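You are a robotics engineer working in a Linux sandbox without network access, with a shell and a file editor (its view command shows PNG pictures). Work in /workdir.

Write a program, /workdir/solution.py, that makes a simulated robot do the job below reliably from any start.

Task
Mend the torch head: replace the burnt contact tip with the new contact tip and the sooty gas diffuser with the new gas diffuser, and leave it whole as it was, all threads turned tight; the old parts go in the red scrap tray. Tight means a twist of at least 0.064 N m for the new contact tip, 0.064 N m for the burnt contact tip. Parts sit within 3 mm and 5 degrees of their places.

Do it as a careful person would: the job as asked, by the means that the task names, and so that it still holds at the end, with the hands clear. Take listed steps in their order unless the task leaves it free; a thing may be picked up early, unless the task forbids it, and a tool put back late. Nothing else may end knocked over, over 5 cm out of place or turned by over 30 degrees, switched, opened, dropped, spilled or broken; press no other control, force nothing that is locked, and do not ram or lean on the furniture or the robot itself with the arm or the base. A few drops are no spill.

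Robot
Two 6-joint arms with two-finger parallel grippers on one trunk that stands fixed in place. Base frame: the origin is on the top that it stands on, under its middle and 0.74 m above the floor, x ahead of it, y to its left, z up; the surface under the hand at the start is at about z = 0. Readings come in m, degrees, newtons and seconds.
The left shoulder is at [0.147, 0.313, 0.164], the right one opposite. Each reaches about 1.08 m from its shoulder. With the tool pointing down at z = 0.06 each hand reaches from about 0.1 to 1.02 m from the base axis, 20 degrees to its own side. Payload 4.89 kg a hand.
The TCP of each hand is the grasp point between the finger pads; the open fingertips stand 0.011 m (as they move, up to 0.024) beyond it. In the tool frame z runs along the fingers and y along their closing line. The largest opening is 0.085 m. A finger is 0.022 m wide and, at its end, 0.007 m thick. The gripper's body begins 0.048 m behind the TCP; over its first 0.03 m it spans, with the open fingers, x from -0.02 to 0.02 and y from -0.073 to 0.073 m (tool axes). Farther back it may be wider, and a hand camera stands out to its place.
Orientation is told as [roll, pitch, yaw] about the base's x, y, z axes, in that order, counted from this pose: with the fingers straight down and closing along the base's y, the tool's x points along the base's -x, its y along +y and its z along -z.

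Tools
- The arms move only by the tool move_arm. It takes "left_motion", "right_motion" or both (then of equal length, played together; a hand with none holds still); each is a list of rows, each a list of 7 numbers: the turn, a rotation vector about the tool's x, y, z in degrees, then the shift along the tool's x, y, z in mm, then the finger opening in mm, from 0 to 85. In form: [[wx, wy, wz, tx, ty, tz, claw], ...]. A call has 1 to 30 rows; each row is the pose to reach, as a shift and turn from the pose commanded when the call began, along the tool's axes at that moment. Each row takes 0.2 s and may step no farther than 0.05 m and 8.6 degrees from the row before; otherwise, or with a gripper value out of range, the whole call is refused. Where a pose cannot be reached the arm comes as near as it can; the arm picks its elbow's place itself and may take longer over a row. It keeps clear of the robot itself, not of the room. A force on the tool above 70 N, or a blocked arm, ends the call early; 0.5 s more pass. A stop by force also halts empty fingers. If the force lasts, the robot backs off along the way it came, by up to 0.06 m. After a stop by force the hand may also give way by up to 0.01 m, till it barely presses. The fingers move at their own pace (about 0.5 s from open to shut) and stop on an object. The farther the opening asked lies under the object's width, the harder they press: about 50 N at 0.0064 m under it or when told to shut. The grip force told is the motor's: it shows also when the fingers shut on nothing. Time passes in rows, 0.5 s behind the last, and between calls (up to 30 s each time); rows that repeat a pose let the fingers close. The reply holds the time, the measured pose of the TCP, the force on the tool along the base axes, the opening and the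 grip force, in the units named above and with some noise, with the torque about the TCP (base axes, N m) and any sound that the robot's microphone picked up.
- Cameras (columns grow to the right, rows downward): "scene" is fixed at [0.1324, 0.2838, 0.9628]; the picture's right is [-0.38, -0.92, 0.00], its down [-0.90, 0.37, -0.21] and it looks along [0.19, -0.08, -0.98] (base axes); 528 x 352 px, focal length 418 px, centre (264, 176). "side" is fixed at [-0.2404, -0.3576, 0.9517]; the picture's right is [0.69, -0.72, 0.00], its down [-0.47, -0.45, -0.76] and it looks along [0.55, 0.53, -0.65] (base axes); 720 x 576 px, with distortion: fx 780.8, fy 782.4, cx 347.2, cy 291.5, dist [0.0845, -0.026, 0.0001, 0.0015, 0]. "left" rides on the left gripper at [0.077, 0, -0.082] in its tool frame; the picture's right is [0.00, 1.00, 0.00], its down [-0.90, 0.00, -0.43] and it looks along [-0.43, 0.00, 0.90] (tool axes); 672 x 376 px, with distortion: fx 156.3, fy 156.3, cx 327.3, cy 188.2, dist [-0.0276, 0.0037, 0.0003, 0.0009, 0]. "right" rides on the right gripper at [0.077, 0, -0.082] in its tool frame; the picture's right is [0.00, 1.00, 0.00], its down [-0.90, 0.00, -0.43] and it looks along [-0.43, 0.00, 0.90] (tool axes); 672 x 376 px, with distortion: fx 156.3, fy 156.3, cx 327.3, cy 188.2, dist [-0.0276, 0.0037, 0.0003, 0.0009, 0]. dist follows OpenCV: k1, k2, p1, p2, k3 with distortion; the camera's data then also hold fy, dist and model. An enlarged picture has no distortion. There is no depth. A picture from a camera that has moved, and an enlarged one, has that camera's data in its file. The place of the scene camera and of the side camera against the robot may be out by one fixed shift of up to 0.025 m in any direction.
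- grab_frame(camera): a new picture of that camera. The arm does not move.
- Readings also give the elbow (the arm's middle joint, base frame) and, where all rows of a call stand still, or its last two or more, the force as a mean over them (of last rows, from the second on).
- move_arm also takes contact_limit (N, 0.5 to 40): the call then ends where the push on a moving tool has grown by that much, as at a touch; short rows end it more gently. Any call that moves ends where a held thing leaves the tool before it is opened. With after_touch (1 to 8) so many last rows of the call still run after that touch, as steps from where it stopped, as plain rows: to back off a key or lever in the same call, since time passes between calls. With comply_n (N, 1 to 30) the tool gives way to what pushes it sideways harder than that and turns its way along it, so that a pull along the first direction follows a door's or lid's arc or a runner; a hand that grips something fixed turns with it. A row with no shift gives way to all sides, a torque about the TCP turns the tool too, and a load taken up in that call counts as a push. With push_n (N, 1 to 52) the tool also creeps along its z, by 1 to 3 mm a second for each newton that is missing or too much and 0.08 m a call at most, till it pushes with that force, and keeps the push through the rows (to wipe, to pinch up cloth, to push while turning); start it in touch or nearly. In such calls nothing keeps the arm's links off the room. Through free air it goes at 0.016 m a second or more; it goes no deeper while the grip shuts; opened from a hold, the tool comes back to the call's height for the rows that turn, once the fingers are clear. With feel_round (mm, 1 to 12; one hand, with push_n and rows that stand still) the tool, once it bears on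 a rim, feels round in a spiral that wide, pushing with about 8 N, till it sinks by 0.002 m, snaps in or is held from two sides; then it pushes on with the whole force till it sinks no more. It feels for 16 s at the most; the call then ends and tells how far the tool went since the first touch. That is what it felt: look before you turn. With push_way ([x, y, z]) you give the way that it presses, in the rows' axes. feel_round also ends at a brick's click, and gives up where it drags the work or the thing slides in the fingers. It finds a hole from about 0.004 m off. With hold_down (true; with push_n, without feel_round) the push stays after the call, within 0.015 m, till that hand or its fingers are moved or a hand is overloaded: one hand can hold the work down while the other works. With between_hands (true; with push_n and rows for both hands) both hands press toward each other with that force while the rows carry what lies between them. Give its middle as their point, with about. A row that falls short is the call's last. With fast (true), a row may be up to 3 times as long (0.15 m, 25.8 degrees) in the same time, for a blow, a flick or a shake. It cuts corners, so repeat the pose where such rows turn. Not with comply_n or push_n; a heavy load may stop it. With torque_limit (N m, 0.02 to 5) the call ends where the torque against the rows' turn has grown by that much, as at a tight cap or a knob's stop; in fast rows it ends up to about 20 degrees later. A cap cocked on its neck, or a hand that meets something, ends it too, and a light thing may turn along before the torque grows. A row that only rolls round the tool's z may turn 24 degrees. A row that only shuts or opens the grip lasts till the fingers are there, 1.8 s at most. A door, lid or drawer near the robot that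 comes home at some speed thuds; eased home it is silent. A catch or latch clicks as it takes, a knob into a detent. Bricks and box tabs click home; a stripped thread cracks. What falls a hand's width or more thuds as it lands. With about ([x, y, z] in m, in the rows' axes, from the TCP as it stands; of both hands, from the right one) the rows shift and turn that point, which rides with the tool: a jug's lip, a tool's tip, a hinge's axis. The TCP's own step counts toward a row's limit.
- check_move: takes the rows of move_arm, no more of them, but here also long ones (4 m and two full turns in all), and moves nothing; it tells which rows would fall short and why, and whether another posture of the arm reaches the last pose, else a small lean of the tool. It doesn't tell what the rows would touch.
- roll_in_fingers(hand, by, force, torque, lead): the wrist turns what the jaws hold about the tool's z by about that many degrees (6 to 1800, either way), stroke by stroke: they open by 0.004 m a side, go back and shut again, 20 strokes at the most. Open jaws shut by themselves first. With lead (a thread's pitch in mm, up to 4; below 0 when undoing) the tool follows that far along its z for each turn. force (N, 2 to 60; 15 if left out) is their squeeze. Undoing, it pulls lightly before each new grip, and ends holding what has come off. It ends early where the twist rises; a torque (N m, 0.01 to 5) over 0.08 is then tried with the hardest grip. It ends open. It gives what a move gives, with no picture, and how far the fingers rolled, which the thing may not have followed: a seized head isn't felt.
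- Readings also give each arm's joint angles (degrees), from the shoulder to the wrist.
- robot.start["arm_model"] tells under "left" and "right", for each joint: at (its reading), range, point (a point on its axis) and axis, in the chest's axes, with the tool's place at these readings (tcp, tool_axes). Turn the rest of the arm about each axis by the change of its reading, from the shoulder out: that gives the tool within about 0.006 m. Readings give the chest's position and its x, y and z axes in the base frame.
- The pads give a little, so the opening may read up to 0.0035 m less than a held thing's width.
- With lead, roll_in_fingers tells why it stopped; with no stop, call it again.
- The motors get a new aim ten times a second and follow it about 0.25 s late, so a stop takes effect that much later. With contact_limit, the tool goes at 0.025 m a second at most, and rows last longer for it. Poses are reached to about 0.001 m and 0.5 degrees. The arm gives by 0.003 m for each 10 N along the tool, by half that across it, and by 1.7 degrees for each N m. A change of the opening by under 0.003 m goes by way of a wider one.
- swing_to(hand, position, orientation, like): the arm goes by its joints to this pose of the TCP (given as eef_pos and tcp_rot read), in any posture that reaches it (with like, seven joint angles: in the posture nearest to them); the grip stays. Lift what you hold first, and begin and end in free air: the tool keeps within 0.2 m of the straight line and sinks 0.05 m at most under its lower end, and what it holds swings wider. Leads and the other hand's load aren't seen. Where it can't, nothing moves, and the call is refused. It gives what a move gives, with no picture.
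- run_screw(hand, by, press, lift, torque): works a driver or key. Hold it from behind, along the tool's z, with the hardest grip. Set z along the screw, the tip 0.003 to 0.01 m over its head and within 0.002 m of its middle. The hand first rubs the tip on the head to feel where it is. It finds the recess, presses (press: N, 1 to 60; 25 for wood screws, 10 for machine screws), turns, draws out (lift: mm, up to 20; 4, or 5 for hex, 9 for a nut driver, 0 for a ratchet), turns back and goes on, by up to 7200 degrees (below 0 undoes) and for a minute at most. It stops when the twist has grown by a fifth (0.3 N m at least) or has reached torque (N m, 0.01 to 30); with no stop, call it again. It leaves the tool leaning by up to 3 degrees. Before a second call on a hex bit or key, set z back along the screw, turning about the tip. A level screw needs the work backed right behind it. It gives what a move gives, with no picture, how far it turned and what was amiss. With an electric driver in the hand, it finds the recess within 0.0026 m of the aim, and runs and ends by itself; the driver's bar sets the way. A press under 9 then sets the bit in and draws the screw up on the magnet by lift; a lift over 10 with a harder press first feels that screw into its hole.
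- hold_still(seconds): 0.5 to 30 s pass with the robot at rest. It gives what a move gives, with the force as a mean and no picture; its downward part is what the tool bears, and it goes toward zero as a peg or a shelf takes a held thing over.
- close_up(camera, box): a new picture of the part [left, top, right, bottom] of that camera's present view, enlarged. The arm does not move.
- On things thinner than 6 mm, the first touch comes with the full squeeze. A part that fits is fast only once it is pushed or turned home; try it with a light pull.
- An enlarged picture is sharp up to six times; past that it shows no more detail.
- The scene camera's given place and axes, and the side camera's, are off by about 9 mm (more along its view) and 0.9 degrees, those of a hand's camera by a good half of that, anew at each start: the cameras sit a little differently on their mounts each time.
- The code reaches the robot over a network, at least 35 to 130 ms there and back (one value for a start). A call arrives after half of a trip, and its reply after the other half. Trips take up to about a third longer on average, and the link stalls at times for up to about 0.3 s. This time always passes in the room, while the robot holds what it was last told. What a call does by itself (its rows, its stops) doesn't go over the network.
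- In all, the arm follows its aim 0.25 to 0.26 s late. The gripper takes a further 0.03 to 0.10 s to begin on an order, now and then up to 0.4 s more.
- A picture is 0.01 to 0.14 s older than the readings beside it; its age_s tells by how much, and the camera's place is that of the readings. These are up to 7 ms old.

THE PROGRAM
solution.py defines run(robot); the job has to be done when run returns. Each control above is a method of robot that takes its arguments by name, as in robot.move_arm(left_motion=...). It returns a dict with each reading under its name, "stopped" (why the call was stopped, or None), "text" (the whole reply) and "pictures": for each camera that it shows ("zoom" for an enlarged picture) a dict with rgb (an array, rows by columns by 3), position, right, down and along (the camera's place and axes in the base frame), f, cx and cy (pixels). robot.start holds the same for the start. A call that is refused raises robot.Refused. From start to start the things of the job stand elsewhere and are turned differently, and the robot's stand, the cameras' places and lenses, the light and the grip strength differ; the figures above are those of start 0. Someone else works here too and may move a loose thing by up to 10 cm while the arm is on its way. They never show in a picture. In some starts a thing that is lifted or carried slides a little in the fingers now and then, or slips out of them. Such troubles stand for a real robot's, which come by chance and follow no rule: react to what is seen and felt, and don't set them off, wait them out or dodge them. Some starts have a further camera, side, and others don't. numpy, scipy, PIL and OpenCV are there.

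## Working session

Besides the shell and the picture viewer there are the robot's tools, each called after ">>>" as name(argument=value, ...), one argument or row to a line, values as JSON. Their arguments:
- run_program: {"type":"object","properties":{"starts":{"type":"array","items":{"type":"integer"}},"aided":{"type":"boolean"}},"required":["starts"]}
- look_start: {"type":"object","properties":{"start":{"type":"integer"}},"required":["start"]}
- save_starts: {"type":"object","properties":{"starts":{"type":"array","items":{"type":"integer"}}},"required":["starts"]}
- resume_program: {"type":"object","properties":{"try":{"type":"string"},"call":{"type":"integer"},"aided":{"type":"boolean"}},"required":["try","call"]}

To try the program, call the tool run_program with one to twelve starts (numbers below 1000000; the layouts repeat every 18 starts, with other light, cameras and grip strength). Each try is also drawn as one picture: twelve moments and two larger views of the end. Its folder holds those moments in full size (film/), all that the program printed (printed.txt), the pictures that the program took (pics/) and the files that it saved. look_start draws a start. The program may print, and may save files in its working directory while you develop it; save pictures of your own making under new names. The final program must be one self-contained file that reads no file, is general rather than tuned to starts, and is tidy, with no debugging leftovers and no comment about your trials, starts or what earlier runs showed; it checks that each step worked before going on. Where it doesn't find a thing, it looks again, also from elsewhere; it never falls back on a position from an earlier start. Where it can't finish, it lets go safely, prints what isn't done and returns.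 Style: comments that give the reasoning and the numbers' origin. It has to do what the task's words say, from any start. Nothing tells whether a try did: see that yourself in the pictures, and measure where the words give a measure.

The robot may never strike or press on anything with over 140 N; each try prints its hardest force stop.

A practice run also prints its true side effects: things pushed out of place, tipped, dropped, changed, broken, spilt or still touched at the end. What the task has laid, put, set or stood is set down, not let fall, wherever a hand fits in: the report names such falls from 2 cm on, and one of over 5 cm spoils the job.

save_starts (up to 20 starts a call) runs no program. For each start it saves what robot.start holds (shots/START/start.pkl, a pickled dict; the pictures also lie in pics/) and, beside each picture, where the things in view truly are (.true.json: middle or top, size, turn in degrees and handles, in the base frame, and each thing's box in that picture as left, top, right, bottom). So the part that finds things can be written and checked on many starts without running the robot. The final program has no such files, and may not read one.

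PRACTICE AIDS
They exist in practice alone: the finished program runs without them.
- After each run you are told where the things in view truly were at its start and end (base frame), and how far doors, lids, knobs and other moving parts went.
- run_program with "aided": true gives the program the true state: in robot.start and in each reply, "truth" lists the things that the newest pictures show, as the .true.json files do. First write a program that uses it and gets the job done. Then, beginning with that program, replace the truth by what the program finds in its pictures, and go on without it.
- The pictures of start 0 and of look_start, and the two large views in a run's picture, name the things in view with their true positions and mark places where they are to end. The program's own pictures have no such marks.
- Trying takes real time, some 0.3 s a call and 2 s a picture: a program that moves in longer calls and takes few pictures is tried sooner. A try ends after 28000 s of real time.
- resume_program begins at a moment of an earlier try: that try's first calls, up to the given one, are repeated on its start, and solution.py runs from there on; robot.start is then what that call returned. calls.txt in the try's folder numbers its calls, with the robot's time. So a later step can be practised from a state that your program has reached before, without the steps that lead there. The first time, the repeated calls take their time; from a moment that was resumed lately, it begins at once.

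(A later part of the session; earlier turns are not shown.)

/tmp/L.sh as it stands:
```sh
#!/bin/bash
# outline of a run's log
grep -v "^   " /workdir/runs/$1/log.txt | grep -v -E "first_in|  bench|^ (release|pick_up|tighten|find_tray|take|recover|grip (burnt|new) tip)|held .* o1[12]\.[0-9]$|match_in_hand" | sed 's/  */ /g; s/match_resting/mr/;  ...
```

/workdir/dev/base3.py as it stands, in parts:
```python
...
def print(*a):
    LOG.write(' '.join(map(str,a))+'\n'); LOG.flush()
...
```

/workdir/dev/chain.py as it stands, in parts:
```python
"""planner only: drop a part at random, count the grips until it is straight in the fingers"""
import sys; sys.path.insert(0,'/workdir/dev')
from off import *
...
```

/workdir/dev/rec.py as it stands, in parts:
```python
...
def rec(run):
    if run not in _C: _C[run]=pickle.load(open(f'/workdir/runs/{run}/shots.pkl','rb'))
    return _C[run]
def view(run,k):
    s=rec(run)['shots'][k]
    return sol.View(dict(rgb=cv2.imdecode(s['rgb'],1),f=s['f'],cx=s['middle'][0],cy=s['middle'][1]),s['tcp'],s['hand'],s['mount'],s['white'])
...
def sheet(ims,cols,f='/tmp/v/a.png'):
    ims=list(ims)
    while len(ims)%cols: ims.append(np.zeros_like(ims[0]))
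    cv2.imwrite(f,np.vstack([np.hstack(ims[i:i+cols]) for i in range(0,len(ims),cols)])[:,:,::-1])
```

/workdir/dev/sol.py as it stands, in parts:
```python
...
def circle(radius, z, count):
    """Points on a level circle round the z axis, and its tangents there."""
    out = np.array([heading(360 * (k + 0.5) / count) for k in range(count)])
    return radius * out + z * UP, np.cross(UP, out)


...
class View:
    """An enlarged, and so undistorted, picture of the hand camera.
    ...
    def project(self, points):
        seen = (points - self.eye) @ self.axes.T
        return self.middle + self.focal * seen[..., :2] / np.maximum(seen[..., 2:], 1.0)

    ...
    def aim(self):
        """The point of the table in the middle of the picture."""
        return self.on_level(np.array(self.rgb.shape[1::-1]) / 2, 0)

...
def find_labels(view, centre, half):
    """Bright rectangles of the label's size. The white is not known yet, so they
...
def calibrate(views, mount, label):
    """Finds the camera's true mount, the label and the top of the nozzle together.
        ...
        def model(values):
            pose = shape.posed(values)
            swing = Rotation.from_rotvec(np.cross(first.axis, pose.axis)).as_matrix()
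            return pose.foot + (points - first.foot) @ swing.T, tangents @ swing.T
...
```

```bash
cd /workdir; /tmp/L.sh 020_start9 | awk '/attempt take the sooty/{p=1} p' | awk '!s[$0]++' | head -130 | grep -v "sooty diffuser t="
```

```text
 mt #4 shot10 sooty diffuser met 0.84 like 0.34 c [334.1 145.3 142.8] [-0. -0. 1.] err [-0.9 0.3 1.8] tilt 0 (0.3s)
 held [ -0.2 -0. -30.4] [-0. 0. 1.] o20.4
 chose [324.6 278.3 181. 0. 0. ] open 20 cost 0.0 (0.8s)
 INJECTED drop of the sooty diffuser in row 3 of 8
 SETBACK the part has slipped out of the fingers
 chose [324.6 278.3 181. 0. 0. ] open 18 cost 0.0 (0.3s)
 mt #5 shot12 sooty diffuser met 0.42 like 0.01 c [334.1 146.3 144.1] [0. 0. 1.] (0.3s)
 survey t=128
 mr #6 shot14 sooty diffuser met 0.79 like 0.71 c [ 173. -297.2 10.1] [ 1. -0.03 0. ] err [-1. 0.8 0.1] tilt 90 (1.5s)
 SETBACK the hand finds no room there
 chose [324.3 277.6 181. 0. 0. ] open 29 cost 0.0 (0.7s)
 chose [326. 277.8 181. 0. 0. ] open 38 cost 0.0 (0.3s)
 chose [324.2 277.9 181. 0. 0. ] open 48 cost 0.0 (0.3s)
 chose [324.2 277.4 181. 0. 0. ] open 58 cost 0.0 (0.3s)
 chose [324.3 277.4 181. 0. 0. ] open 68 cost 0.0 (0.3s)
 chose [325.8 278.2 181. 0. 0. ] open 78 cost 0.0 (0.4s)
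 chose [328. 278.4 181. 0. 0. ] open 85 cost 0.0 (0.3s)
 chose [324.4 277.5 181. 0. 0. ] open 85 cost 0.0 (0.3s)
== attempt let go safely t=230
== attempt unscrew the burnt tip burnt tip t=243
 find burnt tip t=243
 mt #7 shot23 burnt tip met 0.85 like 0.73 c [334.1 145.1 158.4] [ 0.01 -0. 1. ] err [-0.9 0.1 1.4] tilt 0 (0.3s)
 unscrew burnt tip t=248
== attempt put the burnt tip in the tray burnt tip t=346
 chose [324.6 277.5 181. 0. 0. ] open 12 cost 0.0 (1.6s)
 INJECTED drop of the burnt tip in row 13 of 20
 chose [324.6 277.5 181. 0. 0. ] open 10 cost 0.0 (0.6s)
 find burnt tip t=358
 mt #8 shot25 burnt tip met 0.47 like 0.00 c [334. 145.2 157.2] [0. 0. 1.] err [ -70. -214.8 151.2] tilt 90 (0.3s)
 survey t=362
 mr #9 shot27 burnt tip met 0.91 like 0.61 c [404.3 360.6 6. ] [ 0.95 -0.33 0. ] err [ 0.3 0.6 -0. ] tilt 90 (3.1s)
 chose [404.3 360.6 116. 0. 0. ] open 10 cost 0.0 (3.1s)
 mr #10 shot28 burnt tip met 0.86 like 0.58 c [404. 360.2 6. ] [ 0.95 -0.32 -0. ] err [-0. 0.2 0. ] tilt 90 (3.8s)
 chose [403. 360.6 25.3 -18.8 0. ] open 22 cost 0.1 (3.8s)
 chose [324.4 278.2 181. 0. 0. ] open 11 cost 0.0 (0.6s)
 put_down t=409
 chose [268.4 277.1 31.1 0. -0.2] open 21 cost 0.0 (6.3s)
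 chose [324.4 277.1 181. 0. 0. ] open 21 cost 0.0 (0.4s)
 find burnt tip t=434
 chose [270.1 276.7 111.9 0. 0. ] open 21 cost 0.0 (1.0s)
 mr #11 shot31 burnt tip met 0.87 like 0.69 c [270.4 276.9 10. ] [ 1. 0. -0.] err [ 0.4 -0.1 -0. ] tilt 90 (4.1s)
== attempt screw the new tip in new tip t=438
 screw_in new tip t=438
 find new tip t=438
 chose [228.9 122.4 114. -0. 0. ] open 21 cost 0.0 (3.5s)
 mr #12 shot32 new tip met 0.93 like 0.68 c [228.7 121.6 19.9] [-0.01 -0. 1. ] err [-0.3 0.6 -0.1] tilt 0 (3.6s)
 chose [228.8 121.6 35.9 0. 0. ] open 22 cost 0.0 (4.2s)
 INJECTED drop of the new tip in row 8 of 20
 screw_in new tip t=476
 find new tip t=476
 mt #13 shot33 new tip met 0.42 like 0.01 c [334. 145.2 157.4] [0. 0. 1.] err [ 83. 42.2 151.4] tilt 90 (0.2s)
 survey t=481
 mr #14 shot35 new tip met 0.95 like 0.54 c [250.8 103.4 5.9] [-0.29 -0.96 0. ] err [-0.2 0.4 -0.1] tilt 90 (3.2s)
 chose [250.8 103.4 115.9 0. 0. ] open 10 cost 0.0 (3.5s)
 mr #15 shot36 new tip met 0.92 like 0.49 c [250.7 103.1 5.7] [-0.3 -0.96 0. ] err [-0.3 0.1 -0.3] tilt 90 (4.0s)
 chose [ 248.7 96.7 27. -107.2 15. ] open 22 cost 9.3 (6.0s)
 put_down t=524
 chose [110.6 222. 29.3 -30. 14.7] open 22 cost 22.4 (5.2s)
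 find new tip t=548
 chose [105. 225.1 115.7 0. 0. ] open 21 cost 0.0 (0.8s)
 mr #16 shot37 new tip met 0.93 like 0.53 c [105.4 225. 5.8] [ 0.87 -0.49 -0. ] err [-0.6 -0. -0.2] tilt 90 (3.2s)
 chose [112.9 220.7 27.2 150.4 -32. ] open 22 cost 5.9 (5.7s)
 put_down t=582
 chose [ 84.1 225.2 30.6 180. 58. ] open 22 cost 2.1 (4.6s)
 find new tip t=608
 chose [104.9 225.8 113.4 0. 0. ] open 21 cost 0.0 (2.5s)
 mr #17 shot38 new tip met 0.87 like 0.92 c [104.6 225.9 20. ] [-0. 0. 1.] err [-0.4 -0.1 -0. ] tilt 0 (2.7s)
 chose [104.6 225.9 36. 0. 0. ] open 22 cost 0.0 (4.4s)
 mt #19 shot40 new tip met 0.94 like 0.59 c [334.1 145.4 158.6] [-0.01 -0. 1. ] err [-0.9 0.4 1.6] tilt 0 (0.3s)
== attempt put the new diffuser on new diffuser t=747
 put_over_tip new diffuser t=747
 find new diffuser t=747
 chose [189.5 115.8 108. 0. 0. ] open 21 cost 0.0 (1.0s)
 mr #20 shot41 new diffuser met 0.97 like 0.83 c [189.5 115.3 14.2] [-0. 0. -1.] err [0.5 0.3 0.2] tilt 0 (1.3s)
 chose [189.5 115.3 30.2 0. 0. ] open 30 cost 0.0 (2.9s)
 grip new diffuser t=768
 held [ 0. 0. -29.5] [-0.01 -0. 1. ] o20.3
 INJECTED drop of the new diffuser in row 6 of 10
 put_over_tip new diffuser t=781
 find new diffuser t=781
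 mt #21 shot42 new diffuser met 0.49 like 0.11 c [335.1 145.5 139.3] [0. 0. 1.] err [ -33.9 -122.5 129.3] tilt 90 (0.3s)
 survey t=783
 mr #22 shot44 new diffuser met 0.98 like 0.89 c [369.5 268.3 10. ] [ 0.87 -0.49 0.01] err [0.5 0.3 0. ] tilt 90 (2.0s)
 chose [369.5 268.3 112. -0. 0. ] open 18 cost 0.0 (2.6s)
 mr #23 shot45 new diffuser met 0.91 like 0.89 c [369.5 268.3 10.2] [-0.88 0.48 0. ] err [0.5 0.3 0.2] tilt 90 (1.7s)
 chose [373. 266.4 25.5 -28.7 0. ] open 30 cost 8.6 (3.8s)
 grip new diffuser t=811
 held [ 10. -0. -15.] [-1. 0. 0.] o20.1
 put_down t=818
 chose [409.1 405.2 27. 0. -0. ] open 30 cost 21.4 (2.1s)
 find new diffuser t=844
 chose [404.7 404.8 112.2 0. 0. ] open 30 cost 0.0 (0.5s)
 mr #24 shot46 new diffuser met 0.93 like 0.89 c [404.8 411.6 10.2] [ 1. -0. -0.] err [-0.2 0.6 0.2] tilt 90 (1.9s)
 chose [393.2 411.6 27.7 -0. -32. ] open 30 cost 5.1 (3.2s)
 grip new diffuser t=863
 held [ 12.4 0. -28.5] [-0.85 -0. 0.53] o19.6
 put_down t=870
 chose [150.2 126.4 27.7 -30. 57.7] open 30 cost 5.1 (272.8s)
 find new diffuser t=1000
 chose [134.5 135.8 116. 0. 0. ] open 30 cost 0.0 (1.2s)
 mr #25 shot47 new diffuser met 0.98 like 0.76 c [134.3 136. 14.2] [-0. -0. -1.] err [ 0.3 -0. 0.2] tilt 180 (1.2s)
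 chose [138.2 137. 30.2 15. 0. ] open 30 cost 0.6 (4.9s)
 grip new diffuser t=1023
 held [ -4.2 0. -30.1] [ 0. -0. 1.] o20.1
 slide_down t=1038
 mt #27 shot49 new diffuser met 0.93 like 0.82 c [334.6 145. 143.3] [ 0. -0. 1.] err [-1.4 0. 2.3] tilt 180 (0.3s)
== attempt click the nozzle on nozzle t=1054
 put_over_tip nozzle t=1054
 find nozzle t=1054
 chose [194.7 -14.7 132.4 -0. 0. ] open 30 cost 0.0 (1.6s)
 mr #28 shot50 nozzle met 0.85 like 0.71 c [194.5 -14.6 38. ] [-0. -0. 1.] err [-0.5 0.4 -0. ] tilt 0 (1.6s)
 chose [194.5 -14.6 44.9 45. 0. ] open 37 cost 0.2 (3.2s)
 grip nozzle t=1083
 held [ -0.3 -0. -44.8] [-0. 0. 1.] o25.9
 INJECTED drop of the nozzle in row 3 of 12
 put_over_tip nozzle t=1095
 find nozzle t=1095
```

```bash
cd /workdir; /tmp/L.sh 020_start9 | awk '/INJECTED drop of the nozzle/{p=1} p' | head -24; /tmp/L.sh 020_start13 | head -22; grep "  bench" runs/020_start13/log.txt | head -3 | cut -c1-220; cat > /tmp/q7.py <<'E'
import sys; sys.path.insert(0,'/workdir/dev')
from rec import *
run='020_start13'; ims=[]
for k in range(0,14):
    v=view(run,k); im=cv2.resize(v.rgb.astype(np.uint8),(448,251),interpolation=cv2.INTER_AREA); cv2.putText(im,str(k),(4,16),0,.6,(255,255,0),2); ims.append(im)
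sheet(ims,4)
E
rm -f /tmp/v/a.png; python3 /tmp/q7.py
```

```text
 INJECTED drop of the nozzle in row 3 of 12
 SETBACK the part has slipped out of the fingers
 put_over_tip nozzle t=1095
 find nozzle t=1095
 mt #29 shot51 nozzle met 0.28 like 0.70 c [336.1 144.1 172.2] [-0. 0. 1.] err [135.1 152.1 158.2] tilt 90 (0.3s)
 survey t=1098
 mr #30 shot53 nozzle met 0.75 like 0.86 c [200.6 -7.2 13.4] [-0.63 -0.78 0. ] err [-0.4 0.8 -0.6] tilt 90 (2.1s)
 chose [200.6 -7.2 115.4 0. 0. ] open 24 cost 0.0 (2.8s)
 mr #31 shot54 nozzle met 0.82 like 0.87 c [201.1 -7.6 13.3] [-0.63 -0.77 -0. ] err [ 0.1 0.4 -0.7] tilt 90 (2.5s)
 chose [201.6 -7. 27.2 50.8 -32. ] open 37 cost 4.9 (4.2s)
 grip nozzle t=1139
 held [ 24.6 -0. -30.8] [-0.85 0. 0.52] o27.2
 put_down t=1146
 chose [208.4 -14.8 39.1 0. 58.4] open 37 cost 1.3 (6.2s)
 find nozzle t=1177
 chose [195. -15.6 131.9 0. 0. ] open 37 cost 0.0 (1.2s)
 mr #32 shot55 nozzle met 0.81 like 0.80 c [195.2 -15. 38. ] [ 0. -0. 1.] err [ 0.2 -0. -0. ] tilt 0 (1.7s)
 chose [195.2 -15. 44.8 -45. 0. ] open 37 cost 0.2 (3.7s)
 grip nozzle t=1202
 held [ -0. -0. -44.1] [0. 0. 1.] o26.7
 slide_down t=1218
 click_home t=1236
 mt #34 shot57 nozzle met 0.96 like 0.72 c [335.4 145.1 142. ] [-0. -0. 1.] err [ 0.4 0.1 -1. ] tilt 0 (0.4s)
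== attempt put the sooty diffuser in the tray sooty diffuser t=1250
== attempt move the left arm aside t=0
== attempt find the torch t=10
 measure_torch t=10
 SETBACK the views of the torch do not agree
 measure_torch t=38
== attempt find the new parts and the tray t=62
 survey t=62
 mr #0 shot11 new tip met 0.87 like 0.77 c [379.3 111.5 28. ] [ 0. -0. 1.] err [0.3 0.5 0. ] tilt 0 (2.7s)
 mr #1 shot12 new diffuser met 0.46 like 0.98 c [453.6 19.9 10. ] [-0.25 -0.97 0.01] err [ 242.6 -190.1 -4. ] tilt 0 (1.6s)
 mr #2 shot13 new diffuser met 0.52 like 0.99 c [532.3 2.6 10. ] [-0.33 -0.94 0. ] err [ 321.3 -207.4 -4. ] tilt 0 (1.5s)
== attempt pull the nozzle off nozzle t=76
 find nozzle t=76
 mt #3 shot14 nozzle met 0.95 like 0.75 c [334.4 145.1 144.6] [-0. -0. 1.] err [-0.6 0.1 1.6] tilt 0 (0.3s)
 grip nozzle t=96
 held [ -0. -0. -44.8] [-0. 0. 1.] o27.2
== attempt set the nozzle aside nozzle t=103
 put_down t=103
 chose [165.3 165.1 46.8 0. 0.2] open 37 cost 1.7 (2.5s)
== attempt take the sooty diffuser off sooty diffuser t=128
 find sooty diffuser t=128
 mt #5 shot16 sooty diffuser met 0.78 like 0.54 c [334.1 145.1 142.8] [-0. 0. 1.] err [-0.9 0.1 1.8] tilt 0 (0.2s)
 grip sooty diffuser t=142
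  bench torch [335.1 145.1   0. ] tray None block None leaflet None bare 0
  bench torch [335.1 145.1   0. ] tray (array([300.4, 320.8,  11. ]), -23) block [294.8 -35.1   7. ] leaflet None bare 150
  bench torch [335.1 145.1   0. ] tray (array([301.2, 319.8,  11. ]), -24) block [294.8 -35.1   7. ] leaflet None bare 154
```

View /tmp/v/a.png

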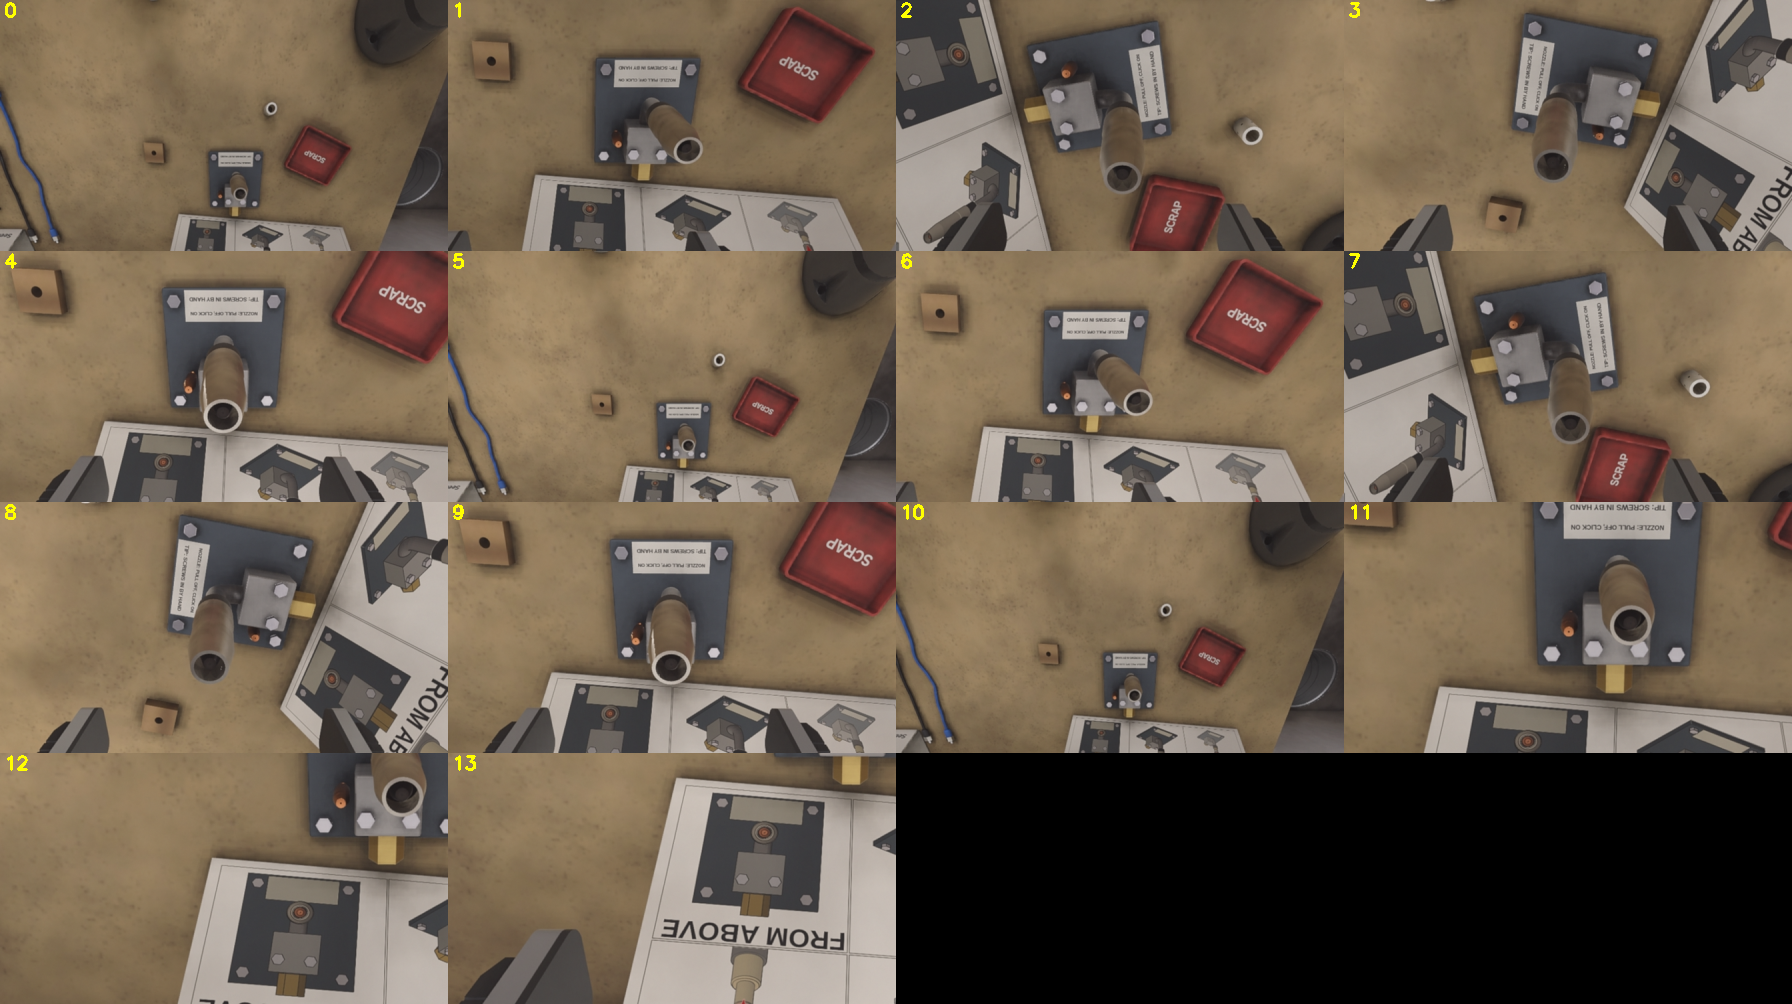

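```bash
cd /workdir; cat > /tmp/q8.py <<'E'
import sys; sys.path.insert(0,'/workdir/dev')
from rec import *
import sol
run='020_start13'; ims=[]
fit=sol.View.fit
def fit2(self,model,start,leeway,*a):
    v,met=fit(self,model,start,leeway,*a); print('   ',model.__name__,v,'%.2f'%met)
    if model is rim_edges and len(ims)<16:
        uv=self.project(model(v)[0]); c=uv.mean(0); h=40; sc=200/80
        M=np.array([[sc,0,-(c[0]-h)*sc],[0,sc,-(c[1]-h)*sc]],float)
        im=np.clip(cv2.warpAffine(self.rgb,M,(200,200),flags=cv2.INTER_CUBIC)*1.35,0,255).astype(np.uint8)
        for p in uv@M[:,:2].T+M[:,2]: cv2.circle(im,(int(p[0]*16),int(p[1]*16)),9,(0,255,0),-1,cv2.LINE_AA,4)
        ims.append(im)
    return v,met
sol.View.fit=fit2
for k0 in (0,5):
    v=view(run,k0); labels=find_labels(v,v.aim(),(260,400)); print(labels[0])
    try: print(calibrate([view(run,k0+k) for k in (1,2,3,4)],rec(run)['shots'][k0]['mount'],labels[0])[1:])
    except Setback as e: print(e)
sheet(ims,8)
E
rm -f /tmp/v/a.png; python3 /tmp/q8.py
```

```text
[311.24 141.41   0.    30.    77.  ]
    label_edges [310.88 141.06   0.02  30.13  75.71] 0.99
    rim_edges [338.22 141.07 178.13] 0.98
    label_edges [311.27 147.28   0.06  30.02  75.73] 0.99
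    rim_edges [339.35 146.84 178.13] 0.95
    label_edges [307.15 141.23   0.01  35.49  75.64] 0.74
    rim_edges [331.47 141.4  177.93] 0.94
    label_edges [310.54 141.42   0.03  29.95  75.42] 1.00
    rim_edges [337.93 140.93 177.95] 0.99
    label_edges [307.44 144.07  -0.06  30.36  76.54] 0.99
    rim_edges [334.88 144.78 182.14] 0.99
    label_edges [307.84 145.14  -0.13  30.48  76.83] 0.99
    rim_edges [334.77 144.06 183.06] 0.94
    label_edges [308.63 144.47  -0.15  36.11  76.95] 0.74
    rim_edges [334.82 145.63 182.89] 0.94
    label_edges [307.3  144.07  -0.11  30.44  76.69] 1.00
    rim_edges [334.39 144.99 182.89] 0.99
the views of the torch do not agree
[311.38 141.47   0.    30.    77.  ]
    label_edges [310.75 140.8   -0.02  30.21  75.74] 0.99
    rim_edges [338.26 140.94 177.93] 0.99
    label_edges [311.6  147.8    0.08  30.01  75.73] 0.98
    rim_edges [339.62 147.11 178.31] 0.95
    label_edges [304.55 141.44   0.01  29.99  75.63] 0.93
    rim_edges [331.64 141.59 177.96] 0.93
    label_edges [310.32 141.27   0.01  30.05  75.45] 1.00
    rim_edges [337.85 140.86 178.07] 0.99
    label_edges [307.01 145.2   -0.16  30.51  76.51] 0.99
    rim_edges [335.06 145.04 181.29] 0.99
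    label_edges [307.04 145.44  -0.06  30.37  76.54] 0.98
    rim_edges [335.03 144.85 181.82] 0.95
    label_edges [307.24 145.25  -0.09  30.39  76.49] 0.93
    rim_edges [335.15 145.32 181.57] 0.93
    label_edges [306.84 145.08  -0.09  30.41  76.42] 1.00
    rim_edges [334.8  145.   181.64] 0.99
(array([307.03, 145.24,  -0.12,  30.43,  76.48]), array([335.1 , 145.1 , 181.25]))
```

View /tmp/v/a.png

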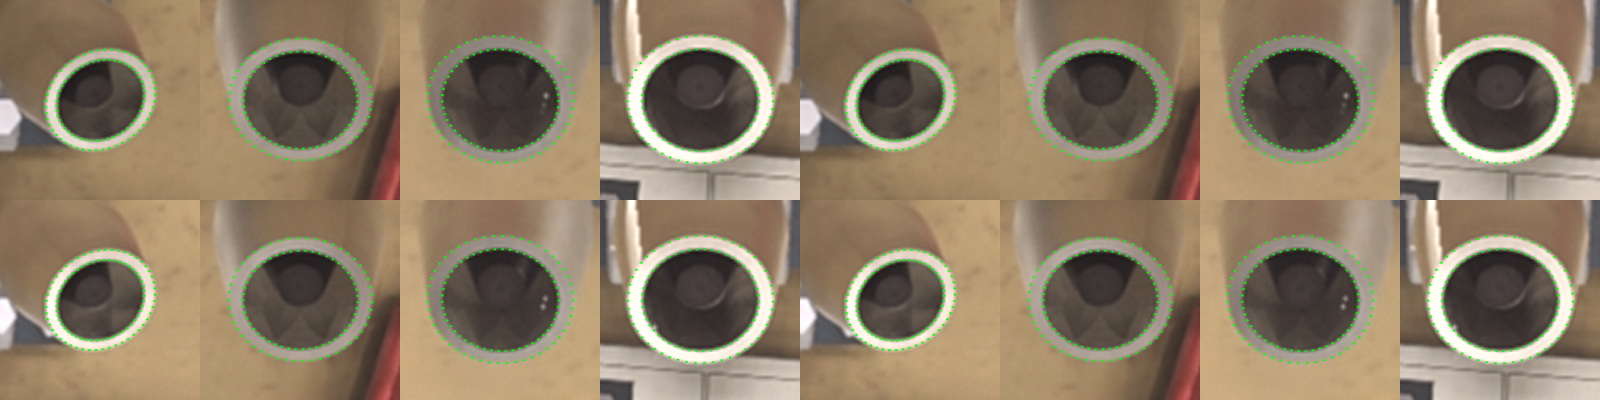

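```bash
cd /workdir; wc -l dev/src/*.py; ls runs | tail -20
```

```text
  239 dev/src/a_head.py
  378 dev/src/b_vision.py
  298 dev/src/c_bench.py
  160 dev/src/d_arm.py
  459 dev/src/e_job.py
 1534 total
012_start2
012_start5
012_start7
013_start2
013_start3
013_start4
013_start5
014_start2
014_start3
014_start5
015_start0
016_start0
017_start0
018_start10
018_start13
018_start16
018_start7
019_start0
020_start13
020_start9
```

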